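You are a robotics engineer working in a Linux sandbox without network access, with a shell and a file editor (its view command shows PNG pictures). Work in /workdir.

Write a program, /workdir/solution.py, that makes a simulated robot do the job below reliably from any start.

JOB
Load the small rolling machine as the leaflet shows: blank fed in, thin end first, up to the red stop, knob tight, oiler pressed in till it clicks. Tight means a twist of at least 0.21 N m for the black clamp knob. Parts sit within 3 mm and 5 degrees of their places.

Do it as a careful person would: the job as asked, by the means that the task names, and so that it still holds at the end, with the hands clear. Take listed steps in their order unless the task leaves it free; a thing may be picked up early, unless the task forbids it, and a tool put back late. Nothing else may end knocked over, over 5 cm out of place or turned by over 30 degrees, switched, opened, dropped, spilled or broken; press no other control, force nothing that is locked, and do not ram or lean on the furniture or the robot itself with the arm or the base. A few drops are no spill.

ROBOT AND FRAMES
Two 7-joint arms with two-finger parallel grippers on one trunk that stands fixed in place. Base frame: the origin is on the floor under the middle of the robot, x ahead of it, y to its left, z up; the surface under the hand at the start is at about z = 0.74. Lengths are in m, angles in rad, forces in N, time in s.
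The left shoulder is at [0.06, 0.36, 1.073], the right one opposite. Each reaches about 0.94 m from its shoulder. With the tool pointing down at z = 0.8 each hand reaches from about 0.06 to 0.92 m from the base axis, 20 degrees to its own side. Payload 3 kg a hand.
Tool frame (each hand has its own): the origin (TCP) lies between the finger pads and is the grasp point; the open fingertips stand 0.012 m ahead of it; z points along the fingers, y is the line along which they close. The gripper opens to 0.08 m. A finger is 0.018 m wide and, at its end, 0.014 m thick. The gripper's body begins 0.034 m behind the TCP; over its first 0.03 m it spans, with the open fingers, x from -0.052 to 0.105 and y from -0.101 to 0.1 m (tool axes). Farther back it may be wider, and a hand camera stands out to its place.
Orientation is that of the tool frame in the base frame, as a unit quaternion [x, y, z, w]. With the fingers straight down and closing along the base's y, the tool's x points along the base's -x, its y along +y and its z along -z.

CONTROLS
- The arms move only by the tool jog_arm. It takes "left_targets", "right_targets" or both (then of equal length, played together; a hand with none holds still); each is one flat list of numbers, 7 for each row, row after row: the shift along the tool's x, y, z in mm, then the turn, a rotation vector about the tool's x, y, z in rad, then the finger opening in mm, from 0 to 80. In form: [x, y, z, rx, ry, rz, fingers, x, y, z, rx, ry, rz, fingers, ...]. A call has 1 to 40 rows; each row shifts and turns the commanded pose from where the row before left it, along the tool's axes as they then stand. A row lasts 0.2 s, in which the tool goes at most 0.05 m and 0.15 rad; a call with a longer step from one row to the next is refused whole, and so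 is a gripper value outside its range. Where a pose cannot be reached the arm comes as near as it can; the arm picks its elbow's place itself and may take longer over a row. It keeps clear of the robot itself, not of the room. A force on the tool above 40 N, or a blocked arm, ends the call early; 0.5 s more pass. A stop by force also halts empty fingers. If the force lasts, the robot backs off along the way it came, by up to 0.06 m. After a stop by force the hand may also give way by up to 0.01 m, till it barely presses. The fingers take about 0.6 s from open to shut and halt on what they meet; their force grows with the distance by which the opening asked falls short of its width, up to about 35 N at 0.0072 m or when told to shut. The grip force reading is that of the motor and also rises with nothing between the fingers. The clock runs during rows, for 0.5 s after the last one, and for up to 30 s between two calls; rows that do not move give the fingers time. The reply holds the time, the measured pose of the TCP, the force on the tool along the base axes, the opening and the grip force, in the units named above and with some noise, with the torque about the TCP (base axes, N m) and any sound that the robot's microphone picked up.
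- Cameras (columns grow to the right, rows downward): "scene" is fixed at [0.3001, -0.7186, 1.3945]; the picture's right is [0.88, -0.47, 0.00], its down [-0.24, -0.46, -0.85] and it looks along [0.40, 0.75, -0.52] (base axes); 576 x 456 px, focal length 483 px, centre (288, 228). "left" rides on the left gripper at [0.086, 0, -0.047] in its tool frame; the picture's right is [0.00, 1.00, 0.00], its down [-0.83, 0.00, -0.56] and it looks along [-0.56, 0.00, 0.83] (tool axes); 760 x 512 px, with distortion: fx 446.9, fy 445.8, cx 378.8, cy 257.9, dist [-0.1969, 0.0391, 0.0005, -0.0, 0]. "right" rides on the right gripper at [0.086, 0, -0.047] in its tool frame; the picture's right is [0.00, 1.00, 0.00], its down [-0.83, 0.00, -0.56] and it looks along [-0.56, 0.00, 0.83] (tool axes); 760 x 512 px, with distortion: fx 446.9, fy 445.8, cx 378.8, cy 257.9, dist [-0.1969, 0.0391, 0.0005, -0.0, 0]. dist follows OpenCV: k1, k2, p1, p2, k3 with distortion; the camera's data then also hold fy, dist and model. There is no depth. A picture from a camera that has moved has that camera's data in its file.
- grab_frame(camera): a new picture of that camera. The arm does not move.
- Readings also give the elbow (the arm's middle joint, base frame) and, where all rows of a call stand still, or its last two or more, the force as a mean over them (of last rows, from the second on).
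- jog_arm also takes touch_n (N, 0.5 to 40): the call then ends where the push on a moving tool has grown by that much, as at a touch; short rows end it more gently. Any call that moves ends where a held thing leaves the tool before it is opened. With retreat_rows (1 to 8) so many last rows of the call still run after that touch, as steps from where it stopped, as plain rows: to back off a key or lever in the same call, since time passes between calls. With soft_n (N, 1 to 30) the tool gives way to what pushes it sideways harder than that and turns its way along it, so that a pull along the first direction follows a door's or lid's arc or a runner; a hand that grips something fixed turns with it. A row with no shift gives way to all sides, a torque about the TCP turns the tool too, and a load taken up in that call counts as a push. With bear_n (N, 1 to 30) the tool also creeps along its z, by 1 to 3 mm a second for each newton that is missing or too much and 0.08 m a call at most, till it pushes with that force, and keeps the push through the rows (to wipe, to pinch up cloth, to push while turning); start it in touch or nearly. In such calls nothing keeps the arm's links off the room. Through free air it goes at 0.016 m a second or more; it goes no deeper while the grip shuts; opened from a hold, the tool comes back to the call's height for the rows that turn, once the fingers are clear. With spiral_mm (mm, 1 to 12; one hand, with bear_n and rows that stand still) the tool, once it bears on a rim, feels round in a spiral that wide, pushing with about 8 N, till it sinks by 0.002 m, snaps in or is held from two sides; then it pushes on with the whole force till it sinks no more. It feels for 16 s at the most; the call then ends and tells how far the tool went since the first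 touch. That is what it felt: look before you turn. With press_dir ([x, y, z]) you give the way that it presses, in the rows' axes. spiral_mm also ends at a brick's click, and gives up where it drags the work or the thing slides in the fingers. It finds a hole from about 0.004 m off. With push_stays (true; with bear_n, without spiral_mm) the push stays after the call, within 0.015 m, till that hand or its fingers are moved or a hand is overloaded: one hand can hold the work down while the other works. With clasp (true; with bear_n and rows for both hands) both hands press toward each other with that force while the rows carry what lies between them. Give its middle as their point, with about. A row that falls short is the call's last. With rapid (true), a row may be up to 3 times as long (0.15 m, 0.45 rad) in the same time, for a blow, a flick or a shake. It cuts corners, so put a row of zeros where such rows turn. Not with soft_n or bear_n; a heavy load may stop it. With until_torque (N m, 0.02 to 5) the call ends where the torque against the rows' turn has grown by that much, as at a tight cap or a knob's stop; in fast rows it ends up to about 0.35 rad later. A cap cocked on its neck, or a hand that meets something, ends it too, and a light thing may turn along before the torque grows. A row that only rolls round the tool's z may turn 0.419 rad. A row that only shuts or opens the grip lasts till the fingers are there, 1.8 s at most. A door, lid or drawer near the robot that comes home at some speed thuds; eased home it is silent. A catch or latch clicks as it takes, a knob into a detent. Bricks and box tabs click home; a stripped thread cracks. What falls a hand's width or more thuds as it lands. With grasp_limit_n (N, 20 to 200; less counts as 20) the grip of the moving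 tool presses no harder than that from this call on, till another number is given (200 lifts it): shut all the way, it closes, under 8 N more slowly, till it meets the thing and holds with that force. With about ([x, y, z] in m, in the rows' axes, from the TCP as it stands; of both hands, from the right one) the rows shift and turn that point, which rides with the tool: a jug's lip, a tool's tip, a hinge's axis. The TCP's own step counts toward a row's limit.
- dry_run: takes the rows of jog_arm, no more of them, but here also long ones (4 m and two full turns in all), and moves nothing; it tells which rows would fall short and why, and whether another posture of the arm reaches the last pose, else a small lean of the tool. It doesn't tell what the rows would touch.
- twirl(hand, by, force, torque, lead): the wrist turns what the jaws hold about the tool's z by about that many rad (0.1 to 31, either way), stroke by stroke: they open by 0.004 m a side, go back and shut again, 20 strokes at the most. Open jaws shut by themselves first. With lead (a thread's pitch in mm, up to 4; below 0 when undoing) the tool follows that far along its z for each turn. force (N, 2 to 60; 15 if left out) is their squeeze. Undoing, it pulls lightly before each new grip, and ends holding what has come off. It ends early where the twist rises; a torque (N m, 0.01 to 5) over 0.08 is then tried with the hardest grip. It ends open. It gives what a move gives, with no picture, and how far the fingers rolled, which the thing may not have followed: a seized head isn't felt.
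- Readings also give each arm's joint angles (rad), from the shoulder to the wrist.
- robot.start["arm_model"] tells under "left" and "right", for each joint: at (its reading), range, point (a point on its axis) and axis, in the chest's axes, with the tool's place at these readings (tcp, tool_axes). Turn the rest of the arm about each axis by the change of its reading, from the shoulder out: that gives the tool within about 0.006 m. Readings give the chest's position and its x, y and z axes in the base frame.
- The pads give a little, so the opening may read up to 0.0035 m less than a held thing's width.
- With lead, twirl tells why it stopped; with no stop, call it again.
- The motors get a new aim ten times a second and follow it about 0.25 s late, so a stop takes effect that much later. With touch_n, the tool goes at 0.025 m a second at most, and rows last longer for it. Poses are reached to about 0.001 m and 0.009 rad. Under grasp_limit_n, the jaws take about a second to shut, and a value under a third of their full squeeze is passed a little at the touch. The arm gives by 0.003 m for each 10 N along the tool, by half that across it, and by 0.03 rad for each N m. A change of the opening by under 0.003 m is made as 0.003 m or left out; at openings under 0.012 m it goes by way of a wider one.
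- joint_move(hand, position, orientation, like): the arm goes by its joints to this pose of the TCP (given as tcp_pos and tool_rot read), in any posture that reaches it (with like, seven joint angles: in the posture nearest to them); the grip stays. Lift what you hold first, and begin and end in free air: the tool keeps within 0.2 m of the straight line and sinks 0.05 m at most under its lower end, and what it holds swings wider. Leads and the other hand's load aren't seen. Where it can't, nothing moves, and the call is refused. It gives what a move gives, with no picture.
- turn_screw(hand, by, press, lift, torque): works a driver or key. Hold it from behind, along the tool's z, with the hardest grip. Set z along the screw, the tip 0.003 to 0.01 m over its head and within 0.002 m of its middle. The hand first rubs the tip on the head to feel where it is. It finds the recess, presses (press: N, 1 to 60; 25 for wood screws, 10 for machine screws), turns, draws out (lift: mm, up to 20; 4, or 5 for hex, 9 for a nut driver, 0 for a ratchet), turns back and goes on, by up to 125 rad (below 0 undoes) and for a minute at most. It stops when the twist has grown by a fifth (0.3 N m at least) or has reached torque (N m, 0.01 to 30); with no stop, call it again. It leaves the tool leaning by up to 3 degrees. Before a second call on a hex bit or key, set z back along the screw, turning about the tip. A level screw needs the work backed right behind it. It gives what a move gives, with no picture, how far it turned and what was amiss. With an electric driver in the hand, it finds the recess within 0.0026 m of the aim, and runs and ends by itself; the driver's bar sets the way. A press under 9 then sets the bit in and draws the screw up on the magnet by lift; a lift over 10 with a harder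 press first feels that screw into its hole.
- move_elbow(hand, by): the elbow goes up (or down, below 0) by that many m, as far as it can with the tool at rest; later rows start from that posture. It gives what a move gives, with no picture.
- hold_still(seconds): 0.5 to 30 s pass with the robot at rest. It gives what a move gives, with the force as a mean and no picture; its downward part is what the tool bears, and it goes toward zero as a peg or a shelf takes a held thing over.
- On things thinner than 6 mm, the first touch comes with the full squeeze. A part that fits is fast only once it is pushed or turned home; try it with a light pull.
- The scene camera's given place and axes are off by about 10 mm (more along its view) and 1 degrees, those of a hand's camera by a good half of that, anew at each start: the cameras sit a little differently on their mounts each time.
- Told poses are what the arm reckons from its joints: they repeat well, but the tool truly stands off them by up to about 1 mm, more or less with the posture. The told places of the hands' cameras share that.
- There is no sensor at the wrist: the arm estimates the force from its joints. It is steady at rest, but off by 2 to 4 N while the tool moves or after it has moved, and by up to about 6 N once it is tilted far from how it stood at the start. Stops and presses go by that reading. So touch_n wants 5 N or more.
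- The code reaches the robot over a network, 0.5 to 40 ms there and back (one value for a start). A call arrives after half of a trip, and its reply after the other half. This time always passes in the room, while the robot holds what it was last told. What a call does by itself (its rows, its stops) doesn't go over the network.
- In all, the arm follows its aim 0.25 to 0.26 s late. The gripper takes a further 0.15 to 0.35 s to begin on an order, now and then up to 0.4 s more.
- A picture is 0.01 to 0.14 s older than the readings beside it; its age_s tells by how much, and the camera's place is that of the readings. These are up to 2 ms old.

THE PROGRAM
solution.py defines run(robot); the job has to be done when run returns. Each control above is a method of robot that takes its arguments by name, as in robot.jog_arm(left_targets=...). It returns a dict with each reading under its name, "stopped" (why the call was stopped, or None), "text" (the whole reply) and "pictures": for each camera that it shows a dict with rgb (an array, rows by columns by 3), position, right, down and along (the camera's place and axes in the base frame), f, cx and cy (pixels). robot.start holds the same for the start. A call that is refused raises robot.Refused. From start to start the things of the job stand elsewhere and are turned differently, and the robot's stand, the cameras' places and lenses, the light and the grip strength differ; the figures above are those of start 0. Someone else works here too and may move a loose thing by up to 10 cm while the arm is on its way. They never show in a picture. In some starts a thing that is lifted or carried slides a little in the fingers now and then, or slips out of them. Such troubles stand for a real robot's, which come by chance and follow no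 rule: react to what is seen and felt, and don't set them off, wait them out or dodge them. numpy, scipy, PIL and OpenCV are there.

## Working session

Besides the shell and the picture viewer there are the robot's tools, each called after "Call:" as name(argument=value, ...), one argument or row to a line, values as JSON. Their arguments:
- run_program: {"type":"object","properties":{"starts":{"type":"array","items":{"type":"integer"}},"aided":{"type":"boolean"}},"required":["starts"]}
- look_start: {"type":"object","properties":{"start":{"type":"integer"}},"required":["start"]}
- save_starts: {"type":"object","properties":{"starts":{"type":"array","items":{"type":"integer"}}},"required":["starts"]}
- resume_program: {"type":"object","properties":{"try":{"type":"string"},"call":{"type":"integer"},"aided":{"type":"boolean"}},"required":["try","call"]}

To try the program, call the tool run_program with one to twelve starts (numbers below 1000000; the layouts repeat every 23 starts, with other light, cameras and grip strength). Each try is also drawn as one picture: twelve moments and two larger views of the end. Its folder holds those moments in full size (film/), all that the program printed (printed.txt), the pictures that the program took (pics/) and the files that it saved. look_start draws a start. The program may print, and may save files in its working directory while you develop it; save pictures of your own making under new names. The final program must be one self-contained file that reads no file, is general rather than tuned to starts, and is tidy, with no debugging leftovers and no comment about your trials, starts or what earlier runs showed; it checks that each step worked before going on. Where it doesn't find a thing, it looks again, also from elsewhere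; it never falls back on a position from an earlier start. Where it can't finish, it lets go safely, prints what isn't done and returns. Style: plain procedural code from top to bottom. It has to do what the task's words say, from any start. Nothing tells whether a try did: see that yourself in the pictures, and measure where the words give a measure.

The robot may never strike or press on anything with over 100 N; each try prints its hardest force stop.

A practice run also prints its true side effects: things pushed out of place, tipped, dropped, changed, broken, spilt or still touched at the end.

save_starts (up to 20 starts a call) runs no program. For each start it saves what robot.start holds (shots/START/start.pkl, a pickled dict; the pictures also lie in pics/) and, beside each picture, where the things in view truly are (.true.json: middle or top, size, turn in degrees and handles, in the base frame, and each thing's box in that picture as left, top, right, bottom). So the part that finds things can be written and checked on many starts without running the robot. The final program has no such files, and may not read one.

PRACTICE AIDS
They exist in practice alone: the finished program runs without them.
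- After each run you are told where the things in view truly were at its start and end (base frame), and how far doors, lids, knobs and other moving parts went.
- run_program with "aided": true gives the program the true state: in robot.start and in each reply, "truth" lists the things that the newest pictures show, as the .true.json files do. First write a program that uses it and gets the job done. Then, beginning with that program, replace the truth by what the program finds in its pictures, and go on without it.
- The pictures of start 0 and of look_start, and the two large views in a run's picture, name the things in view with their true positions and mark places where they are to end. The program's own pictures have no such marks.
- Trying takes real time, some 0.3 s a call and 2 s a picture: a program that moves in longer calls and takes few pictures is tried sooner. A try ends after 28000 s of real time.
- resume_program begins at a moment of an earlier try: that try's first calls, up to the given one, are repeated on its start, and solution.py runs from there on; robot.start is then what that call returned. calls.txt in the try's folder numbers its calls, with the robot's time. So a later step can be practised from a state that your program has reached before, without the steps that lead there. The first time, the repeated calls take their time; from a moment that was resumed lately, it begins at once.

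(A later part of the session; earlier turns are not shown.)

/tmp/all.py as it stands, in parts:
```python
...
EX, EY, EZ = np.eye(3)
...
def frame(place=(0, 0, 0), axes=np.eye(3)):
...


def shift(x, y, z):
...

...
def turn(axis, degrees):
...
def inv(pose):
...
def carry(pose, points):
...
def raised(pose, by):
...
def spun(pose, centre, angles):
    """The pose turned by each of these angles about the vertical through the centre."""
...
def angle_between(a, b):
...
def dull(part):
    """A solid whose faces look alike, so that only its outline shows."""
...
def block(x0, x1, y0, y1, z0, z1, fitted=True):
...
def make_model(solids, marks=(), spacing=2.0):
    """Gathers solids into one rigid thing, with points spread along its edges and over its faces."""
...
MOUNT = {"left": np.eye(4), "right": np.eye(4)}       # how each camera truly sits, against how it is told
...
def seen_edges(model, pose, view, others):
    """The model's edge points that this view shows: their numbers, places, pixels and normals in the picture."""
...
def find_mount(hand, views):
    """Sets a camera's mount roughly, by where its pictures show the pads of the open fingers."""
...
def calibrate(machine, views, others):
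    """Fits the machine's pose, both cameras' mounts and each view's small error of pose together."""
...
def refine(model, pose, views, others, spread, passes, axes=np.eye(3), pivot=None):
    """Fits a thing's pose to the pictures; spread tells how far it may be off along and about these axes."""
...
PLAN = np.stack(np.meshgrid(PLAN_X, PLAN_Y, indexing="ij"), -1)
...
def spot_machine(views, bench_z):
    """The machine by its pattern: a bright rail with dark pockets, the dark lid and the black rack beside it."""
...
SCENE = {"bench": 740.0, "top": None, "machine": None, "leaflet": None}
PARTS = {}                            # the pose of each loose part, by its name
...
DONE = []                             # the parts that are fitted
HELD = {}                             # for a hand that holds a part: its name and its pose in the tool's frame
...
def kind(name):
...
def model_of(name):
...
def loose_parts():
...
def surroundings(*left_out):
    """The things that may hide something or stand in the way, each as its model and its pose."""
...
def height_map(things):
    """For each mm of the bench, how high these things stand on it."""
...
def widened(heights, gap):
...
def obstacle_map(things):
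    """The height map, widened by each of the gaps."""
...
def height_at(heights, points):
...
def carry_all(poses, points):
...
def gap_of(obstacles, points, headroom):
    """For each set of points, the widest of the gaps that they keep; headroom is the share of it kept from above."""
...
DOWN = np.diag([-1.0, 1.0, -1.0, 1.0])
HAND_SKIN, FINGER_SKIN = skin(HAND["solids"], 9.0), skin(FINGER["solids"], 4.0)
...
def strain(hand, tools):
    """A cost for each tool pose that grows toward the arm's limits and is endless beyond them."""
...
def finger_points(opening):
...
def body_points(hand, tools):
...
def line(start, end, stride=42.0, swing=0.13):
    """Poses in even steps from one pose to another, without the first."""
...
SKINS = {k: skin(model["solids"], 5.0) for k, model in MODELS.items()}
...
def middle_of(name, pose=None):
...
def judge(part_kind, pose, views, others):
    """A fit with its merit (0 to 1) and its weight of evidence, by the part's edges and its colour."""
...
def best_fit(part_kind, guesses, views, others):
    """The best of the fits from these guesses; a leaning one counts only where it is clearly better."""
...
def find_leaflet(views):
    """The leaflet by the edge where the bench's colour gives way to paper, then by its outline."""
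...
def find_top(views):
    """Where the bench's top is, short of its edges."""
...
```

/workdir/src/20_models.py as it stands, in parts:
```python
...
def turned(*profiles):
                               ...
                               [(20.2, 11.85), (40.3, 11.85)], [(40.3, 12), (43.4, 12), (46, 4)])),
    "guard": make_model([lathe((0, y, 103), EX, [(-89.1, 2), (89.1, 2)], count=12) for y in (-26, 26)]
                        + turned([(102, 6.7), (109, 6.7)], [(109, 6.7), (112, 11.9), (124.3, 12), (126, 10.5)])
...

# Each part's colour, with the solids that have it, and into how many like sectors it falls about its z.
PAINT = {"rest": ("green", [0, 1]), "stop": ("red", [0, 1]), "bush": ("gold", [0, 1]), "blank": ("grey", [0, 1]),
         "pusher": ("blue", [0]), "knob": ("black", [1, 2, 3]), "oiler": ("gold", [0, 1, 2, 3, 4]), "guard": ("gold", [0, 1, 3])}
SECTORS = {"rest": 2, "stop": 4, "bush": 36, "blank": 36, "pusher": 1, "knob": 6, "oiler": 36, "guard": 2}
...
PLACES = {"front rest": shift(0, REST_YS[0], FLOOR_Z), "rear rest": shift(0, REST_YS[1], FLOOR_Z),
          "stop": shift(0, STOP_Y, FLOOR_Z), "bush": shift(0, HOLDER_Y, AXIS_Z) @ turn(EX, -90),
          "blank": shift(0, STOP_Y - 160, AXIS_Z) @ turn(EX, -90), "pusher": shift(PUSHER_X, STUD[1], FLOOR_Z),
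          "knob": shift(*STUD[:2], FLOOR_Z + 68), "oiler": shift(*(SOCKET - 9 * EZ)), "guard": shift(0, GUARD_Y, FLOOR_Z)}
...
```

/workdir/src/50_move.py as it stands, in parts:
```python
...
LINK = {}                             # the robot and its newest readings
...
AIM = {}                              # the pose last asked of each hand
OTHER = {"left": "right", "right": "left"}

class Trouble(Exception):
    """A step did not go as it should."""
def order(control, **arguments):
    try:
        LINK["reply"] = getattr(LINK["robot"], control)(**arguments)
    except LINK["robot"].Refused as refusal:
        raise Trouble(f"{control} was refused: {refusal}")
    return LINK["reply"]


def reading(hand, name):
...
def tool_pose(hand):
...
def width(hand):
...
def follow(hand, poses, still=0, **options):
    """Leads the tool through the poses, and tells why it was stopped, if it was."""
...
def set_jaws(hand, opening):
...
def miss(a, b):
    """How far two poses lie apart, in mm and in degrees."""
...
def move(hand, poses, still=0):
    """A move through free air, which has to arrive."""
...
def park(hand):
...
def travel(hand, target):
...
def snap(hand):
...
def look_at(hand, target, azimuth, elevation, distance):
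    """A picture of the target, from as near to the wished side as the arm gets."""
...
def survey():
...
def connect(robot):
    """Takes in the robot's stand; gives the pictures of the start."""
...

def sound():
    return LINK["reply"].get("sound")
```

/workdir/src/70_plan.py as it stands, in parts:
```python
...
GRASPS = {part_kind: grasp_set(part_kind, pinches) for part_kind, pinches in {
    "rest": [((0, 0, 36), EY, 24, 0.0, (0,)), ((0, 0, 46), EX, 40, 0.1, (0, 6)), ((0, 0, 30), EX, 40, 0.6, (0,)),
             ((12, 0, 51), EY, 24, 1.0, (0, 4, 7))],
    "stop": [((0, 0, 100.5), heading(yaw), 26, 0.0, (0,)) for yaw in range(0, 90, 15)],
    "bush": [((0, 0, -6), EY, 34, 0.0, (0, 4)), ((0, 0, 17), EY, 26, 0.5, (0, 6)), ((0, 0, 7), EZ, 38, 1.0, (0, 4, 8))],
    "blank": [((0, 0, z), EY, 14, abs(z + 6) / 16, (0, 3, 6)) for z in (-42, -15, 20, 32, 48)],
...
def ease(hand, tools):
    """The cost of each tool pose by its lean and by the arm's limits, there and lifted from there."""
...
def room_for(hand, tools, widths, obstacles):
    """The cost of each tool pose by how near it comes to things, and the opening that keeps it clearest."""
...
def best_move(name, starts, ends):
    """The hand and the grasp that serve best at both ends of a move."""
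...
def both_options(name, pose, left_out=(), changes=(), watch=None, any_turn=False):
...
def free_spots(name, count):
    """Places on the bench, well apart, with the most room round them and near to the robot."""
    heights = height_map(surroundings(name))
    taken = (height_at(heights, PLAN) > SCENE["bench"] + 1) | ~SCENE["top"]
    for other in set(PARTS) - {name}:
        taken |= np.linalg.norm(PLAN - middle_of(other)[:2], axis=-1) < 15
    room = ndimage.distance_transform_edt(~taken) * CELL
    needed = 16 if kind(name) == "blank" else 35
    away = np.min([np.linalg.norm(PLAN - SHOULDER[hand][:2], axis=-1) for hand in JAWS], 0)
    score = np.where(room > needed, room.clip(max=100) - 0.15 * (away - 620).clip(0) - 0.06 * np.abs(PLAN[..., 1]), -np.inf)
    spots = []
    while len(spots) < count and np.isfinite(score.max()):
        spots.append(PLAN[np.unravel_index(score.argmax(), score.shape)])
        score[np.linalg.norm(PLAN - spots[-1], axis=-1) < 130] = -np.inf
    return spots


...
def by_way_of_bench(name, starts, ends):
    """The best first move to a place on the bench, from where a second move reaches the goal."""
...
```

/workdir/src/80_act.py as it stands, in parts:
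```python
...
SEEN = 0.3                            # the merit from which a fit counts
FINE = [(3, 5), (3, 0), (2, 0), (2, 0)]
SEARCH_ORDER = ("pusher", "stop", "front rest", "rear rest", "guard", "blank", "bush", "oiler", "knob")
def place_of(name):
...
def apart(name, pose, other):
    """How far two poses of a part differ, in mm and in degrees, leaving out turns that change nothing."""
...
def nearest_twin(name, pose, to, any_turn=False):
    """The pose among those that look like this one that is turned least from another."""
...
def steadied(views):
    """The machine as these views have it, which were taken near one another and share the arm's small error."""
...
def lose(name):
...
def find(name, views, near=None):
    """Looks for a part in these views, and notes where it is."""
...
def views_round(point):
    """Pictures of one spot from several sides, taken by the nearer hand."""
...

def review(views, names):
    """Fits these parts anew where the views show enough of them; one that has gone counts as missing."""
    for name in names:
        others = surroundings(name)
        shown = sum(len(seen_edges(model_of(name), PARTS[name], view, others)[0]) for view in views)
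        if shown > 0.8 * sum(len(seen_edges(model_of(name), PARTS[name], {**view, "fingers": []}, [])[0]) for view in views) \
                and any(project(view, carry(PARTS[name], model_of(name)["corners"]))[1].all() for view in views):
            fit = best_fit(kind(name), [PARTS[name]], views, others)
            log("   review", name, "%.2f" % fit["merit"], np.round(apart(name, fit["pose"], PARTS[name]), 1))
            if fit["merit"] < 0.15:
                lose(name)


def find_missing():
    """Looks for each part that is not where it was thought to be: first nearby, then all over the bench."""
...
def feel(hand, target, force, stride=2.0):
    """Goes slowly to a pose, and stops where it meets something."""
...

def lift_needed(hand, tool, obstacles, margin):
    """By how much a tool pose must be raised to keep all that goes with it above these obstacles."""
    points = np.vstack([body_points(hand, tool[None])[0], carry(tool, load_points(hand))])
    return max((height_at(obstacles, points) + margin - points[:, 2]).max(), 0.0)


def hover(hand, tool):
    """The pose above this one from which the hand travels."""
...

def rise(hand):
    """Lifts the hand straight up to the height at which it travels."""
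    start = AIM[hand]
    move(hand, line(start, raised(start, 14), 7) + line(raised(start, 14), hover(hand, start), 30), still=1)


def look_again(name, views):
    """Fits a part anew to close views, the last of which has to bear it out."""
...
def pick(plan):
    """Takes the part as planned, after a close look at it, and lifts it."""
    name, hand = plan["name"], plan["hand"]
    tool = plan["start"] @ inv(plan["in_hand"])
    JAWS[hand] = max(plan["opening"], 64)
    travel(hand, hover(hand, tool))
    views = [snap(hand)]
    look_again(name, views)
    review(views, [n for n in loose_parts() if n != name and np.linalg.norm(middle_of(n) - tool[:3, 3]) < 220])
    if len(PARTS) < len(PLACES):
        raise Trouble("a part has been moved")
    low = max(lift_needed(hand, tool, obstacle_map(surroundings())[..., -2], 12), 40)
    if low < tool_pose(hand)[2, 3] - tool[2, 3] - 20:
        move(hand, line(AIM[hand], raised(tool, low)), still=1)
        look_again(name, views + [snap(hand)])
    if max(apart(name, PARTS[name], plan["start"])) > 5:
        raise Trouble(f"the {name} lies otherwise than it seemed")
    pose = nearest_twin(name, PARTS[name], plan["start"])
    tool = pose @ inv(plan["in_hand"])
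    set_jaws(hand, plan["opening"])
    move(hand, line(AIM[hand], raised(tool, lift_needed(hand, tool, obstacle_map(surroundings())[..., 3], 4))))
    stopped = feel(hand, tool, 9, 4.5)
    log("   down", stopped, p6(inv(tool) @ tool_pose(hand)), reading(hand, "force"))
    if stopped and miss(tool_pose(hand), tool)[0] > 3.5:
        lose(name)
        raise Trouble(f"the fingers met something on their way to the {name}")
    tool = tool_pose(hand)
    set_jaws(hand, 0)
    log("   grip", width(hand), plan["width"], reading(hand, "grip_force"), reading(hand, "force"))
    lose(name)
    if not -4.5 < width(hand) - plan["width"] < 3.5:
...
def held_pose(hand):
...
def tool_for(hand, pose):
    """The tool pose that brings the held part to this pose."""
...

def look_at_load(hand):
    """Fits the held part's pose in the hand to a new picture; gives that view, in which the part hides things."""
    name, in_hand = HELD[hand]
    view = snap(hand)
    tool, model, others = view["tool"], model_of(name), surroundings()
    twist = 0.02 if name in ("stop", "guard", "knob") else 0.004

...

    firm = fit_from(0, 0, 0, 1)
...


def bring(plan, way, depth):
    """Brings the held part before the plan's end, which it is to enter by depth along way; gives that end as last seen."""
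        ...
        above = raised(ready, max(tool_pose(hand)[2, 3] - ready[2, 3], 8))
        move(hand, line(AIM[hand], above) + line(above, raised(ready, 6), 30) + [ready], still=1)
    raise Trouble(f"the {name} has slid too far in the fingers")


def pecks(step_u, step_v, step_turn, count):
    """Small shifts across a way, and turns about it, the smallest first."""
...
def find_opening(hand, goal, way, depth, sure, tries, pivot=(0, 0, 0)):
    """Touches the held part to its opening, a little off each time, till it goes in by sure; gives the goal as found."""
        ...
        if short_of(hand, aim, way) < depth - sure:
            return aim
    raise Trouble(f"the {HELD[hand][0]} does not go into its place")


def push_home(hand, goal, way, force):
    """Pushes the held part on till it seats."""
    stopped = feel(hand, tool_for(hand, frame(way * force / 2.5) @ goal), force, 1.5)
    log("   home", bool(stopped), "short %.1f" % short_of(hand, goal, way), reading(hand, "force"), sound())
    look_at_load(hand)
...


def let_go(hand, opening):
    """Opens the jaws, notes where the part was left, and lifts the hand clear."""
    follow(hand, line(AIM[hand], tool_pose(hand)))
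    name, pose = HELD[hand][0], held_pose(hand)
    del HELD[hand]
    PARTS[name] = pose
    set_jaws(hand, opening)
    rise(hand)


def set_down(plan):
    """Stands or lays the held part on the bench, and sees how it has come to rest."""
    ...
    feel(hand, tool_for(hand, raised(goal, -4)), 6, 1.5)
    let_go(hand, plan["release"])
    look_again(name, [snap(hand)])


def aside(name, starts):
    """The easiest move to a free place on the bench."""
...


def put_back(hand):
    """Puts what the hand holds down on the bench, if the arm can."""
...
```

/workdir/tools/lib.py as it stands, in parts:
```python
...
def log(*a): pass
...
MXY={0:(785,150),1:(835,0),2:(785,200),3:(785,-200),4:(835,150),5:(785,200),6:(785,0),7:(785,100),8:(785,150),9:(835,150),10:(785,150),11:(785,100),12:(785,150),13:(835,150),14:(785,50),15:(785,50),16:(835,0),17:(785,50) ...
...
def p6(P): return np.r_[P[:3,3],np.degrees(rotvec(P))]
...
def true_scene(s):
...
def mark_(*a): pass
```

View /tmp/o.png

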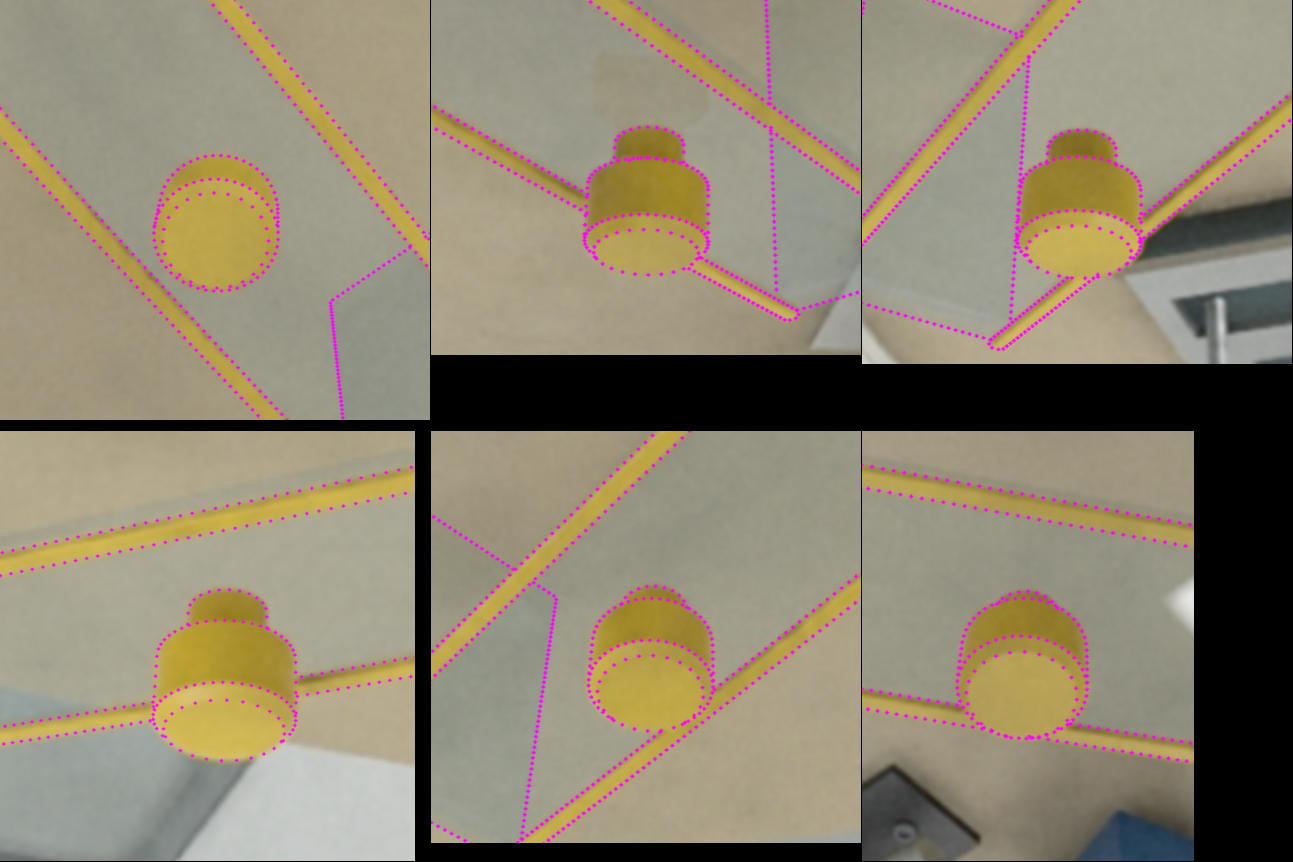

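```bash
cd /workdir && for r in 015 016 017; do tools/lg $r "===== bush" 200 | grep -v "in hand\|machine\|again\|review\|find" | head -22; echo; done; cat tools/test_plan.py tools/test_find.py
```

```text
 154.5 #82 ===== bush call 82
 154.5 #82 plan bush right direct 4.4 detour inf
 175.6 #90 down None [0.74 -0.03 0.05 0.08 -0.09 -0.] [0.3 -0.8 0.9]
 177.6 #91 grip 33.2 34 38.7 [0.4 -0.6 0.9]
 183.0 #94 off [85.7 0.41]
 185.0 #96 off [0.55 0.3]
 187.2 #98 peck [0 0 0] False in 3.5 [0.71 -14.46 -0.09 0.13 0. -0.27] [-0.9 -1.2 -0.5]
 188.9 #99 left at [0.19 -0.35 -13.55 0.1 -0.21 0.05] [-1.6 0.2 0.5]
 192.7 #102 plan bush right direct 5.3 detour inf
 200.5 #104 TROUBLE the bush is no longer where it was
 200.5 #104 ===== bush call 104
 212.2 #110 plan bush left direct inf detour inf
 212.2 #110 TROUBLE no grasp brings the bush to its place
 212.2 #110 ===== bush call 110
 212.2 #110 plan bush left direct inf detour inf
 212.2 #110 TROUBLE no grasp brings the bush to its place
 212.2 #110 ===== bush call 110
 212.2 #110 plan bush left direct inf detour inf
 212.2 #110 TROUBLE no grasp brings the bush to its place
 212.2 #110 ===== bush call 110
 212.2 #110 plan bush left direct inf detour inf
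 212.2 #110 TROUBLE no grasp brings the bush to its place


 154.5 #82 ===== bush call 82
 154.5 #82 plan bush right direct 4.4 detour inf
 177.8 #90 down None [1.09 -0.1 -0.5 -0.04 0.3 0.13] [-1.3 -0.1 -0.9]
 179.6 #91 grip 33.2 34 38.4 [-1.4 0. -1.]
 185.1 #94 off [86.2 0.16]
 187.1 #96 off [0.98 0.05]
 190.2 #98 peck [0 0 0] True in 4.2 [0.19 -13.75 -0.01 0.02 -0.07 -0.1] [-0.9 0.1 -0.5]
 192.8 #100 peck [-1 0 0] False in 10.3 [0.89 -7.65 0.19 0.02 -0.07 -0.1] [-0.8 -0.9 0.5]
 194.2 #101 left at [-0.27 -0.88 0.05 0.08 0.06 0.01] [2.2 -0.8 -2.]
 198.1 #104 ===== finish bush call 104
 207.3 #107 bush pushed None [1.18 -1.23 0.49] [-7.7 -15.8 4.9] None
 210.5 #109 ===== blank call 109
 210.5 #109 plan blank right direct 5.3 detour inf
 218.8 #113 TROUBLE the blank is no longer where it was
 218.8 #113 ===== blank call 113
 232.4 #120 plan blank right direct 5.3 detour inf
 250.8 #127 down None [-0.39 -0.63 -0.13 0.18 0.1 0.03] [0.2 -1.1 -0.4]
 252.1 #128 grip 13.6 14 39.4 [-3.3 -1.5 0.6]
 256.5 #131 off [63.35 0.16]
 258.3 #133 off [0.34 0.16]
 261.1 #134 left at [0.55 0.54 0.45 -0.2 0.01 -0.05] [1. -1.9 -2.]
 265.1 #137 ===== finish blank call 137

t0=__import__('time').time()
exec(open('/workdir/tools/lib.py').read())
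print(time.time()-t0,{k:len(g['poses']) for k,g in GRASPS.items()})
for s in map(int,sys.argv[1:]):
    true_scene(s);o='%2d'%s;t=time.time()
    for name in PLACES:
        if name not in PARTS: o+=' %s:none'%name;continue
        goal=SCENE['machine']@PLACES[name];ways=[]
        if name=='front rest' and PARTS['rear rest'][1,3]>PARTS[name][1,3]: PARTS[name],PARTS['rear rest']=PARTS['rear rest'],PARTS[name]
        if name=='bush': goal=shift(0,-8,0)@goal;ways=[(0,-22,0)]
        if name=='blank': goal=shift(0,-112,0)@goal
        if name=='knob': goal=raised(goal,4)
        a=both_options(name,PARTS[name]);b=both_options(name,goal,ways=ways);m=best_move(name,a,b)
        if m['cost']>9.5:
            sa,sb=[min(x[h]['cost'].min() for h in x) for x in(a,b)]
            o+=' %s:%s%.1f'%(name.split()[-1][:3],m['hand'][0],m['cost'])
            o+='[%.1f %.1f'%(sa,sb)
            v=by_way_of_bench(name,a,b)['cost'] if np.isfinite(sa+sb) else np.inf
            o+=' via %.1f'%v
            if min(v+3,m['cost'])>12:
                for x in list(PLACES)[list(PLACES).index(name)+1:]:
                    if x in PARTS and min(np.linalg.norm(middle_of(x)[:2]-middle_of(name,p)[:2]) for p in(goal,PARTS[name]))<200:
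                        c=best_move(name,both_options(name,PARTS[name],[x]),both_options(name,goal,[x],ways))['cost']
                        if c<m['cost']-1: o+=' -%s %.1f'%(x,c)
            o+=']'
        PARTS[name]=SCENE['machine']@PLACES[name]
    print(o,'%.0fs'%(time.time()-t),flush=True)
exec(open('/workdir/tools/lib.py').read())
for s in map(int,sys.argv[1:]):
    vs=calibrated(s);T=true_parts(s);t=time.time()
    L=SCENE['leaflet']=find_leaflet(vs)
    if 0:print('==',s,'leaflet',carry(L,(95,0,0))[:2].round(),p6(L)[5].round()-90,'%.2f'%edge_support(LEAFLET,L,vs,surroundings()[:1])[0],'%.1fs'%(time.time()-t))
    line_=str(s);t0=time.time()
    for k in ('pusher','stop','rest','guard','blank','bush','oiler','knob'):
        t=time.time();G=search(k,vs,surroundings());F=[(f['merit'],f['pose']) for f in G];o=''
        for (m,P),g in zip(F[:3 if k=='rest' else 2],G):
            d,a=min((perr(k,P,B) for n,B in T.items() if kind(n)==k),key=lambda e:np.linalg.norm(e[0]))
            o+=' %.2f/%.0f'%(m,g['evidence'])+('(%.1f|%.0f)'%(np.linalg.norm(d),a) if np.linalg.norm(d)<30 else 'x'+(str(P[:3,3].round()) if m>.35 else ''))
        line_+=' '+k[:3]+o
        for n,(m,P) in zip(['front rest','rear rest'] if k=='rest' else [k],F): PARTS[n]=P
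    print(line_,'%.0fs'%(time.time()-t0));mont([overlay(v,surroundings()[1:]) for v in vs],f'view/d{s}.png',4,0.62)
```

```bash
cd /workdir && cp -r src /tmp/src_bak3 && python - <<'EOF'
p='src/20_models.py';s=open(p).read()
a=s.index('    "guard": make_model(');b=s.index('}\n\n# Each part\'s colour')
s=s[:a]+'''    "guard": make_model([dull(block(-89.4, 89.4, s * 24.2, s * 27.9, 102, 103.75)) for s in (-1, 1)]
                        + turned([(102, 6.9), (109, 6.9)], [(109, 6.9), (111.8, 11.9), (123.9, 11.9), (126, 10.1)])
                        + [{**dull(pane), "clear": True} for pane in (block(-89.2, -84.25, -27.45, 27.45, 0, 101.7),
                                                                      block(84.25, 89.2, -27.45, 27.45, 0, 101.7),
                                                                      block(-89, 89, -27.4, 27.4, 97.5, 101.7, False))]),
'''+s[b:]
open(p,'w').write(s)

p='src/50_move.py';s=open(p).read()
s=s.replace('''OTHER = {''','''HEARD = []                            # what the microphone has picked up
OTHER = {''')
s=s.replace('''        raise Trouble(f"{control} was refused: {refusal}")
''','''        raise Trouble(f"{control} was refused: {refusal}")
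    HEARD.append(str(LINK["reply"].get("heard", "")))
''')
s=s[:s.index('\n\ndef sound():')]
open(p,'w').write(s)

p='src/70_plan.py';s=open(p).read()
s=s.replace('''    for other in set(PARTS) - {name}:
        taken |= np.linalg.norm(PLAN - middle_of(other)[:2], axis=-1) < 15
''','''    for other in set(PARTS) - {name}:
        taken |= np.linalg.norm(PLAN - middle_of(other)[:2], axis=-1) < 15
    taken |= (np.abs(PLAN - carry(SCENE["machine"], (0, -200, 0))[:2]) < (60, 200)).all(-1)    # the lane of the feed
''')
open(p,'w').write(s)

p='src/80_act.py';s=open(p).read()
s=s.replace('''def review(views, names):''','''def shows(view, name):
    """Whether a view takes in enough of a part, where it is thought to be, to tell if it is there."""
    return len(seen_edges(model_of(name), PARTS[name], view, surroundings(name))[0]) >= 50


def review(views, names):''')
s=s.replace('''def lift_needed(''','''def lower(hand, target):
    """Goes down among things, to a pose on the way to which nothing should be met."""
    if feel(hand, target, 10, 5) and miss(tool_pose(hand), target)[0] > 3.5:
        raise Trouble(f"the {hand} hand met something on its way down")


def lift_needed(''')
s=s.replace('''    views = [snap(hand)]
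    look_again(name, views)
    review(''','''    views = [snap(hand)]
    if not shows(views[0], name):
        views = look_at(hand, middle_of(name), 0, 70, 280) or views
        travel(hand, hover(hand, tool))
    look_again(name, views)
    review(''')
s=s.replace('''        move(hand, line(AIM[hand], raised(tool, low)), still=1)
        look_again(name, views + [snap(hand)])
''','''        move(hand, line(AIM[hand], raised(tool, low), 14), still=1)
        views.append(snap(hand))
        if shows(views[-1], name):
            look_again(name, views)
''')
s=s.replace('''    move(hand, line(AIM[hand], raised(tool, lift_needed(hand, tool, obstacle_map(surroundings())[..., 3], 4))))
''','''    move(hand, line(AIM[hand], raised(tool, lift_needed(hand, tool, obstacle_map(surroundings())[..., 3], 4)), 14))
''')
s=s.replace('''        move(hand, line(AIM[hand], above) + line(above, raised(ready, 6), 30) + [ready], still=1)
''','''        move(hand, line(AIM[hand], above))
        lower(hand, raised(ready, 6))
        move(hand, [ready], still=1)
''')
s=s.replace('''            return aim
    raise Trouble''','''            return aim
    move(hand, line(AIM[hand], tool_for(hand, frame(-way * (depth + 4)) @ goal), 5))
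    raise Trouble''')
s=s.replace('''reading(hand, "force"), sound())''','''reading(hand, "force"))''')
s=s.replace('''    """Opens the jaws, notes where the part was left, and lifts the hand clear."""
    follow(hand, line(AIM[hand], tool_pose(hand)))
    name, pose = HELD[hand][0], held_pose(hand)
    del HELD[hand]
    PARTS[name] = pose
    set_jaws(hand, opening)
    rise(hand)
''','''    """Opens the jaws, notes where the part was left, and lifts the hand clear; gives a view of the part."""
    follow(hand, line(AIM[hand], tool_pose(hand)))
    name, pose = HELD[hand][0], held_pose(hand)
    del HELD[hand]
    PARTS[name] = pose
    set_jaws(hand, opening)
    move(hand, line(AIM[hand], raised(AIM[hand], 25), 7), still=1)
    view = snap(hand)
    rise(hand)
    return view
''')
s=s.replace('''    let_go(hand, plan["release"])
    look_again(name, [snap(hand)])
''','''    look_again(name, [let_go(hand, plan["release"])])
''')
a=s.index('def aside(');b=s.index('def put_back(')
s=s[:a]+s[b:]
s=s.replace('''    rise(hand)
    look_at_load(hand)
    poses''','''    look_at_load(hand)
    poses''')
open(p,'w').write(s)
EOF
rm src/90_job.py
cat > src/85_steps.py <<'EOF'

# ---------------------------------------------------------------- the steps of the leaflet

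# For each kind of part: the way in which it enters its place, how far, and how far short of it the jaws let go.
ENTRY = {"rest": (-EZ, 6, 0), "stop": (-EZ, 12, 0), "bush": (EY, 26, 8), "blank": (-EZ, 14, 0), "pusher": (-EZ, 76, 0),
         "knob": (-EZ, 8, 8), "oiler": (-EZ, 9, 0), "guard": (-EZ, 12, 0)}
FEED = 120.0                          # the blank is laid down so far short of the stop
SIDEWAYS = pecks(1, 1, 0, 37)


def machine_way(way):
    return SCENE["machine"][:3, :3] @ way


def drop_off(name):
    """Where the jaws let go of the part."""
    way, _, short = ENTRY[kind(name)]
    return frame(-machine_way(way * short + EY * FEED * (name == "blank"))) @ place_of(name)


def in_place(name):
    return max(np.array(apart(name, PARTS[name], place_of(name))) / (2.5, 4.5)) < 1 or name == "knob" and started(name)


def started(name):
    """Whether the part is in its place, or on the way into it."""
    own = inv(place_of(name)) @ PARTS[name]
    back = {"bush": (-18, 3), "blank": (-FEED - 25, 5), "knob": (-3, 11), "oiler": (-3, 6)}.get(name)
    if back is None:
        return in_place(name)
    return np.hypot(*own[:2, 3]) < 3 and back[0] < own[2, 3] < back[1] and angle_between(own[:3, 2], EZ) < 6


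def end_options(name, left_out=()):
    way, depth, short = ENTRY[kind(name)]
    end, before = drop_off(name), -machine_way(way) * (depth - short + 4)
    changes = {"bush": [frame(before)], "knob": spun(np.eye(4), end[:3, 3], (-50, 50))}.get(name, ())
    return both_options(name, end, left_out, changes, end[:3, 3] + before, name == "knob")


def watch(name, views, changes=(np.eye(4),)):
    """Fits a part on the machine to close views, trying these changes of its pose; gives the machine as seen there."""
    machine, others = steadied(views), surroundings(name)
    guess = machine @ inv(SCENE["machine"]) @ PARTS[name]
    tilt = 0.3 / model_of(name)["radius"]
    fit = max((judge(kind(name), refine(model_of(name), guess @ change, views, others, [1.5, 1.5, 1.5, tilt, tilt, 10 * tilt], FINE),
                     views, others) for change in changes), key=lambda f: f["evidence"])
    log("   watch", name, "%.2f" % fit["merit"], p6(inv(machine @ PLACES[name]) @ nearest_twin(name, fit["pose"], place_of(name))))
    if fit["merit"] < SEEN:
        lose(name)
        raise Trouble(f"the {name} is not where it was left")
    PARTS[name] = SCENE["machine"] @ inv(machine) @ fit["pose"]
    return machine


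def widest_stroke(hand, tool, centre):
    """The longest clockwise turn, up to 210 degrees, that the hand can make about the stud, as tool poses."""
    tools = spun(tool, centre, np.arange(720, 0, -7.5))
    tight = room_for(hand, tools, np.full(len(tools), 33.0), obstacle_map(surroundings("knob")))[0]
    runs = ndimage.label((strain(hand, tools) < 2.5) & np.isfinite(tight))[0]
    stroke = tools[runs == np.bincount(runs, minlength=2)[1:].argmax() + 1]
    return stroke[max(len(stroke) - 29, 0) // 2:][:29]


def start_thread(plan):
    """Sets the held knob on the stud and turns it, till a light pull shows that the thread has caught."""
    hand = plan["hand"]
    stroke = widest_stroke(hand, tool_for(hand, plan["end"]), plan["end"][:3, 3])[:21]
    if len(stroke) < 5:
        raise Trouble("the hand cannot turn the knob as it holds it")
    for u, v, _ in SIDEWAYS[:5]:
        goal = shift(u, v, 0) @ bring({**plan, "end": stroke[0] @ HELD[hand][1]}, -EZ, 0)
        move(hand, [tool_for(hand, raised(goal, 3))])
        stopped = feel(hand, tool_for(hand, raised(goal, -3)), 6, 1.5)
        log("   on stud", bool(stopped), p6(inv(goal) @ held_pose(hand)), reading(hand, "force"), len(stroke))
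        follow(hand, spun(AIM[hand], goal[:3, 3], -7.5 * np.arange(1, len(stroke))), until_torque=0.5)
        low = tool_pose(hand)
        log("   turned", p6(inv(goal) @ held_pose(hand)), reading(hand, "force"))
        follow(hand, [low, raised(low, 2), raised(low, 4)], still=2)
        log("   pull", p6(inv(goal) @ held_pose(hand)), reading(hand, "force"))
        if tool_pose(hand)[2, 3] - low[2, 3] < 2.3:
            follow(hand, [low])
            return
    raise Trouble("the knob's thread does not catch")


def insert(plan):
    """Carries the held part to its opening and feels it in."""
    hand, name = plan["hand"], plan["name"]
    way, depth, short = ENTRY[kind(name)]
    way, depth = machine_way(way), depth - short
    goal = bring(plan, way, depth)
    if name == "blank":
        feel(hand, tool_for(hand, goal), 6)
    elif name == "bush":
        feel(hand, tool_for(hand, find_opening(hand, goal, way, depth, 13, SIDEWAYS)), 12)
    elif name == "pusher":
        goal = find_opening(hand, goal, way, depth, 8, SIDEWAYS)
        feel(hand, tool_for(hand, raised(goal, 12)), 15, 4)
        push_home(hand, find_opening(hand, goal, way, 6, 3.5, pecks(0, 0, 0.8, 7), (12, 0, 0)), way, 10)
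    elif name == "oiler":
        HEARD.clear()
        feel(hand, tool_for(hand, raised(find_opening(hand, goal, way, depth, 3.5, SIDEWAYS), -11)), 28, 1.5)
    else:
        tries = pecks(1, 1, 0.57, 60) if name == "guard" else SIDEWAYS
        push_home(hand, find_opening(hand, goal, way, depth, 3.5 if depth < 10 else 6, tries), way, 10)
    log("   left at", p6(inv(goal) @ held_pose(hand)), reading(hand, "force"))


def put_in(plan):
    """Leaves the held part in its place, or on the way into it, and sees that it stays there."""
    hand, name = plan["hand"], plan["name"]
    start_thread(plan) if name == "knob" else insert(plan)
    view = let_go(hand, plan["release"])
    watch(name, [view], [shift(0, 0, z) for z in ((0, -4, -8) if name == "oiler" else (0,))])


def fingers_at(name, point, way, reach):
    """The hand and the pose of its shut fingers that touch this point, and can push on along way so far."""
    tools = np.array([frame(point, SCENE["machine"][:3, :3]) @ turn(EY, -lean) @ turn(EZ, yaw) @ DOWN @ shift(0, 0, -7)
                      for lean in range(0, 41, 5) for yaw in (0, 90, 180, 270)])
    tips = FINGER_SKIN[FINGER_SKIN[:, 2] >= 0]
    front = ((carry_all(tools, np.vstack([tips, tips * (1, -1, 1)])) - point) @ way).max(1)
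    tools[:, :3, 3] -= np.outer(front, way)
    obstacles = obstacle_map(surroundings(name))
    costs = {}
    for hand in JAWS:
        along = [frame(way * s) @ tools for s in np.linspace(-6, reach, 8)]
        gaps = np.min([np.minimum(gap_of(obstacles, body_points(hand, t), 0.7), gap_of(obstacles, carry_all(t, finger_points(0)), 0))
                       for t in along], 0)
        costs[hand] = np.max([ease(hand, t) for t in along], 0) + np.where(gaps > 0, 10 / gaps.clip(min=1), np.inf)
    hand = min(costs, key=lambda h: costs[h].min())
    if np.isinf(costs[hand].min()):
        raise Trouble(f"the fingers cannot get at the {name}")
    return hand, tools[costs[hand].argmin()]


def still_to_go(name):
    """How far a part that enters along its own axis stands short of its place."""
    return abs((inv(place_of(name)) @ PARTS[name])[2, 3])


def get_behind(name, rear, way, changes):
    """Sets the shut fingers behind a part, after a look at it; gives the hand and its pose when the part is home."""
    short = still_to_go(name)
    hand, tool = fingers_at(name, carry(place_of(name), (0, 0, rear)) - way * short, way, short)
    home = frame(way * short) @ tool
    JAWS[hand] = 50.0
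    travel(hand, hover(hand, frame(-way * 8) @ tool))
    view = snap(hand)
    if shows(view, name):
        home = watch(name, [view], changes) @ inv(SCENE["machine"]) @ home
    if not started(name):
        raise Trouble(f"the {name} does not lie as it should")
    behind = frame(-way * (still_to_go(name) + 8)) @ home
    set_jaws(hand, 0)
    move(hand, line(AIM[hand], hover(hand, behind)))
    lower(hand, behind)
    return hand, home


def stand_back(hand, name, way, changes):
    """Draws the fingers back from a part that they have pushed, and sees whether it is home."""
    move(hand, line(AIM[hand], frame(-way * 12) @ tool_pose(hand), 4))
    rise(hand)
    JAWS[hand] = 50.0
    follow(hand, [], still=2)
    PARTS[name] = place_of(name)
    views = [snap(hand)]
    watch(name, views if shows(views[0], name) else views_round(middle_of(name)), changes)
    if still_to_go(name) > 1.8:
        raise Trouble(f"the {name} is not yet home")


def push_bush():
    way, changes = machine_way(EY), [shift(0, 0, z) for z in (0, -4, -8)]
    hand, home = get_behind("bush", -12, way, changes)
    stopped = feel(hand, frame(way * 7) @ home, 22)
    log("   bush pushed", stopped, p6(tool_pose(hand))[:3] - home[:3, 3], reading(hand, "force"))
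    stand_back(hand, "bush", way, changes)


def feed_blank():
    way = machine_way(EY)
    changes = [shift(0, 0, z) @ turn(EX, flip) for flip in (0, 180) for z in (0, -4, 4, -8, 8, -14, 14, -20, 20)]
    hand, home = get_behind("blank", -150, way, changes)
    stopped = feel(hand, frame(-way * 5) @ home, 14, 4)
    log("   blank pushed", stopped, p6(tool_pose(hand))[:3] - home[:3, 3], reading(hand, "force"))
    PARTS["blank"] = frame(way * ((tool_pose(hand)[:3, 3] - home[:3, 3]) @ way)) @ place_of("blank")
    if stopped:
        raise Trouble("the blank sticks")
    feel(hand, frame(way * 0.6) @ home, 8, 2.8)
    log("   blank home", p6(tool_pose(hand))[:3] - home[:3, 3], reading(hand, "force"))
    stand_back(hand, "blank", way, changes[:5])


def tighten_knob():
    """Turns the knob stroke by stroke, till it is down on the pusher and no longer follows the fingers."""
    centre, turns = carry(place_of("knob"), (0, 0, 20)), [turn(EZ, yaw) for yaw in (0, 15, 30, 45)]
    strokes = [(hand, widest_stroke(hand, frame(centre) @ DOWN @ turn(EY, lean), centre), abs(lean))
               for hand in JAWS for lean in (0, 10, -10, 20, -20, 30, -30)]
    hand, stroke, _ = max(strokes, key=lambda s: len(s[1]) - s[2] / 3)
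    log("   strokes", hand, len(stroke), _)
    if len(stroke) < 5:
        raise Trouble("no hand can turn the knob")
    JAWS[hand] = 48.0
    travel(hand, hover(hand, stroke[0]))
    stroke = watch("knob", [snap(hand)], turns) @ inv(SCENE["machine"]) @ stroke
    lower(hand, stroke[0])
    watch("knob", [snap(hand)], turns)
    idle = 0
    for _ in range(80):
        before = PARTS["knob"]
        rows = len(stroke) - 1 if still_to_go("knob") > 1.5 else 12 if len(stroke) > 12 and not idle else 4
        set_jaws(hand, 0)
        stopped = follow(hand, stroke[1:rows + 1], until_torque=0.4)
        log("   stroke", rows, bool(stopped), reading(hand, "force"), reading(hand, "torque"), width(hand), reading(hand, "grip_force"))
        set_jaws(hand, 48)
        reached = int(np.argmin([miss(pose, tool_pose(hand))[1] for pose in stroke]))
        move(hand, stroke[reached::-1], still=1)
        watch("knob", [snap(hand)], turns)
        idle = idle + 1 if still_to_go("knob") < 1.2 and apart("knob", PARTS["knob"], before)[1] < 10 else 0
        if idle == 2:
            mark_("tight")
            return rise(hand)
    raise Trouble("the knob does not get tight")


def clicked():
    return any(word in sound for sound in HEARD for word in ("snap", "click"))


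def press_oiler():
    """Presses on the oiler's cap with the shut fingers, unless it has clicked already."""
    if not clicked():
        changes = [shift(0, 0, z) for z in (0, 3)]
        hand, home = get_behind("oiler", 46, -EZ, changes)
        stopped = feel(hand, raised(home, -14), 31, 1.2)
        log("   oiler pressed", stopped, p6(tool_pose(hand))[:3] - home[:3, 3], reading(hand, "force"))
        stand_back(hand, "oiler", -EZ, changes)
    if not clicked():
        raise Trouble("the oiler has not clicked")


FINISH = {"bush": push_bush, "blank": feed_blank, "knob": tighten_knob, "oiler": press_oiler}
EOF
cat > src/90_job.py <<'EOF'

# ---------------------------------------------------------------- making room

AWKWARD = 11.0                        # the cost from which it is worth moving another part out of the way


def least(name, choices):
    return min((choice["cost"] + GRASPS[kind(name)]["costs"]).min() for choice in choices.values())


def covered(name, pose, margin, left_out):
    """Whether another loose part stands over this one at that pose, or within the margin of doing so."""
    heights = height_map([(model_of(n), PARTS[n]) for n in loose_parts() if n != name and n not in left_out])
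    points = carry(pose, SKINS[kind(name)])
    return (height_at(widened(heights, margin), points) > points[:, 2].clip(SCENE["bench"]) + 12).any()


def taking_cost(name, left_out=()):
    return np.inf if covered(name, PARTS[name], 0, left_out) else least(name, both_options(name, PARTS[name], left_out))


def fitting_cost(name, left_out=()):
    if covered(name, drop_off(name), 30 if name == "blank" else 12, left_out):
        return np.inf
    return least(name, end_options(name, left_out))


def neighbours(name, pose, within):
    """The other loose parts that come so near to this one at that pose, the nearest first."""
    points = carry(pose, SKINS[kind(name)][::7])[:, None, :2]
    gaps = {other: np.linalg.norm(points - carry(PARTS[other], SKINS[kind(other)][::7])[:, :2], axis=-1).min()
            for other in loose_parts() if other != name}
    return sorted([other for other in gaps if gaps[other] < within], key=gaps.get)


def hindrance(name, pose, cost_of):
    """The loose part without which it would be clearly easier to handle this one at that pose, if there is one."""
    cost = cost_of(name)
    near = neighbours(name, pose, 150) if cost > AWKWARD else []
    for left_out in [[other] for other in near] + [near] * (len(near) > 1):
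        if cost_of(name, left_out) < cost - 3:
            return left_out[0]
    return None


def hemmed_in_by(name):
    """A later part that would be hard to take once this one is fitted, if there is one."""
    for other in neighbours(name, place_of(name), 110):
        gone = [n for n in list(PLACES)[:list(PLACES).index(other)] if n not in DONE + [name]]
        now = taking_cost(other, gone)
        lying, PARTS[name] = PARTS[name], place_of(name)
        DONE.append(name)
        then = taking_cost(other, gone)
        PARTS[DONE.pop()] = lying
        if then > max(AWKWARD, now + 3):
            return other
    return None


def next_move(name):
    """The next move toward getting this part fitted, and whether it ends in the part's place rather than on the bench."""
    other = hindrance(name, drop_off(name), fitting_cost) or hemmed_in_by(name)
    mover = other or name
    for _ in range(2):
        mover = hindrance(mover, PARTS[mover], taking_cost) or mover
    starts = both_options(mover, PARTS[mover])
    ends = end_options(mover, loose_parts() if other or mover != name else ())
    direct = best_move(mover, starts, ends) if mover == name and not other else {"cost": np.inf}
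    detour = by_way_of_bench(mover, starts, ends) if direct["cost"] > 9 else {"cost": np.inf}
    log("   plan", name, "via", other, mover, direct.get("hand"), "direct %.1f detour %.1f" % (direct["cost"], detour["cost"]))
    if np.isinf(min(direct["cost"], detour["cost"])):
        raise Trouble(f"the {mover} cannot be taken and moved")
    return (direct, True) if direct["cost"] < detour["cost"] + 3 else (detour, False)


def choose_rest():
    """The two rests are alike: the one that is easier to take goes in first."""
    rests = ["front rest", "rear rest"]
    if not any(started(name) for name in rests) and taking_cost(rests[1]) < taking_cost(rests[0]):
        PARTS.update(zip(rests, [PARTS[name] for name in reversed(rests)]))


# ---------------------------------------------------------------- the job

def work_on(name):
    """One attempt to get a part fitted, from wherever it is."""
    for _ in range(6):
        find_missing()
        if name == "front rest" and "rear rest" not in DONE:
            choose_rest()
        if started(name):
            mark_("finish " + name)
            return FINISH[name]() if name in FINISH else None
        plan, direct = next_move(name)
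        pick(plan)
        put_in(plan) if direct else set_down(plan)
    raise Trouble(f"the {name} has not got to its place")


def free_hands():
    """After a trouble: puts down what is still held, and lifts both hands clear."""
    for hand in JAWS:
        if hand in HELD:
            if feel(hand, hover(hand, tool_pose(hand)), 14, 4):
                let_go(hand, width(hand) + 12)
            else:
                put_back(hand)
        elif miss(tool_pose(hand), hover(hand, tool_pose(hand)))[0] > 31 or JAWS[hand] < width(hand) - 4:
            if JAWS[hand] < width(hand) - 4:
                set_jaws(hand, width(hand) + 12)
            rise(hand)


def get_bearings(views):
    """Looks the bench over, and finds the machine, the leaflet and the parts."""
    for hand in JAWS:
        find_mount(hand, views)
    SCENE["machine"] = spot_machine(views, SCENE["bench"])[1]
    views = survey()
    SCENE["machine"] = calibrate(spot_machine(views, SCENE["bench"])[1], views, [])
    SCENE["bench"] = SCENE["machine"][2, 3]
    SCENE["leaflet"], SCENE["top"] = find_leaflet(views), find_top(views)
    log(p6(SCENE["machine"]), [p6(m) for m in MOUNT.values()])
    for name in SEARCH_ORDER:
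        find(name, views)


def inspect():
    """Looks the loaded machine over; a part that is not in its place counts as not done."""
    views = views_round(carry(SCENE["machine"], (0, -200, 60))) + views_round(carry(SCENE["machine"], (0, 0, 80)))
    for name in PLACES:
        fit = best_fit(kind(name), [PARTS[name]], views, surroundings(name))
        PARTS[name] = fit["pose"]
        log("   inspect", name, "%.2f" % fit["merit"], np.round(apart(name, fit["pose"], place_of(name)), 1))
        if fit["merit"] < 0.2 or not in_place(name):
            DONE.remove(name)
            lose(name)


def load_machine():
    """Works through the leaflet, trying each step again after a trouble."""
    failures = dict.fromkeys(PLACES, 0)
    while len(DONE) < len(PLACES) and max(failures.values()) < 8:
        name = next(n for n in PLACES if n not in DONE)
        try:
            mark_(name)
            free_hands()
            work_on(name)
            DONE.append(name)
            if len(DONE) == len(PLACES):
                inspect()
                failures[name] += 2
        except Trouble as trouble:
            log("TROUBLE", trouble)
            print(f"{name}: {trouble}")
            failures[name] += 1


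def run(robot):
    get_bearings(connect(robot))
    load_machine()
    free_hands()
    for hand in JAWS:
        park(hand)
    left = [name for name in PLACES if name not in DONE]
    print(f"Not done: {', '.join(left)}." if left else "The machine is loaded.")
EOF
cat > tools/test_plan.py <<'EOF'
exec(open('/workdir/tools/lib.py').read())
for s in map(int,sys.argv[1:]):
    true_scene(s);DONE.clear();o='%2d'%s;t=time.time()
    if len(PARTS)<9: print(s,'missing',set(PLACES)-set(PARTS))
    miss_=[n for n in PLACES if n not in PARTS]
    for name in PLACES:
        if name not in PARTS: DONE.append(name);PARTS[name]=place_of(name);continue
        try:
            for k in range(6):
                if name=='front rest': choose_rest()
                plan,direct=next_move(name)
                if not direct or plan['cost']>9: o+=' %s:%s%s%.1f'%(name.split()[0][:3],'' if direct else '>'+plan['name'].split()[0][:3],plan['hand'][0],plan['cost'])
                if direct: break
                PARTS[plan['name']]=plan['end']
            else: o+=' LOOP'
            PARTS[name]=drop_off(name)
            if name in('bush','blank'): sh=still_to_go(name);fingers_at(name,carry(place_of(name),(0,0,-12 if name=='bush' else -150))-EY*sh,EY,sh)
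            if name=='oiler': fingers_at(name,carry(place_of(name),(0,0,49)),-EZ,3)
            if name=='knob':
                c=carry(place_of("knob"),(0,0,20));h=plan['hand']
                o+=' arc %d/%d'%(len(widest_stroke(h,plan['end']@inv(plan['in_hand']),c)),max(len(widest_stroke(h,frame(c)@DOWN@turn(EY,l),c)) for h in JAWS for l in (0,10,-10,20,-20,30,-30)))
        except Trouble as e: o+=' !!%s: %s'%(name,e)
        PARTS[name]=place_of(name);DONE.append(name)
    print(o,'%.0fs'%(time.time()-t),flush=True)
EOF
(python tools/test_plan.py 0 1 2 3 4 5 6 7 8 9 10 > /tmp/p1.txt 2>&1 &) ; timeout 570 python tools/test_plan.py 11 12 13 14 15 16 17 18 19 20 21 22; cat /tmp/p1.txt
```

```text
11 arc 29/29 gua:r10.2 54s
12 !!rear rest: the rear rest cannot be taken and moved arc 27/29 gua:>guar7.3 55s
13 bus:l9.7 arc 14/17 gua:>guar7.5 63s
14 rea:>guar9.8 !!bush: the bush cannot be taken and moved arc 29/29 59s
15 bus:r9.7 bla:>guar11.6 arc 29/29 oil:>oilr9.8 104s
16 arc 21/22 gua:r9.2 48s
17 arc 29/29 50s
18 bus:l9.6 !!blank: the guard cannot be taken and moved pus:>pusr12.5 pus:r10.0 arc 17/16 gua:>guar8.2 76s
 0 arc 27/29 oil:>oill10.4 gua:>guar7.0 76s
 1 arc 22/22 oil:>oilr11.1 gua:r9.1 75s
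 2 arc 21/21 gua:>guar7.2 53s
 3 bla:>guar5.3 arc 29/29 oil:l9.8 63s
 4 bus:l9.0 arc 14/17 gua:>guar7.6 66s
 5 bus:>busl8.3 pus:>knor11.0 arc 21/21 gua:>guar7.1 101s
 6 arc 29/29 56s
 7 bla:>guar11.2 arc 29/29 gua:r9.5 48s
```

```bash
cd /workdir && (python tools/test_plan.py 19 20 > /tmp/p2.txt 2>&1 &) ; python tools/test_plan.py 21 22; sleep 45; cat /tmp/p2.txt; tail -3 /tmp/p1.txt; cat > /tmp/a.py <<'EOF'
exec(open('/workdir/tools/lib.py').read())
ims=[]
for s in (12,14,18,10):
    true_scene(s);h=height_map(surroundings());x,y=MXY[s]
    im=cv2.applyColorMap((np.sqrt(h/270).clip(0,1)*255).astype(np.uint8),cv2.COLORMAP_TURBO)[x-400-300:x-400+300,y+800-560:y+800+330][::-1,::-1].copy()
    for n in PARTS:
        m=middle_of(n);cv2.putText(im,n[:7],(int(y+330-m[1]),int(x+300-m[0])),0,0.5,(255,255,255),1)
    cv2.putText(im,str(s),(10,30),0,1,(255,255,255),2);ims.append(im)
cv2.imwrite('/tmp/o.png',cv2.resize(np.vstack([np.hstack(ims[:2]),np.hstack(ims[2:])]),None,fx=.8,fy=.8,interpolation=cv2.INTER_AREA))
EOF
python /tmp/a.py
```

```text
21 bus:>busl10.2 arc 20/20 gua:>guar7.9 107s
22 arc 29/29 gua:r9.6 54s
19 bla:>guar11.2 arc 29/29 gua:r9.5 75s
20 bla:>guar11.3 arc 21/22 gua:r9.1 64s
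 7 bla:>guar11.2 arc 29/29 gua:r9.5 48s
 8 bus:>busr8.8 arc 27/29 oil:>oilr11.0 gua:>guar7.0 170s
 9 bus:>busl12.1 bus:l9.3 arc 14/17 gua:>guar7.5 78s
```

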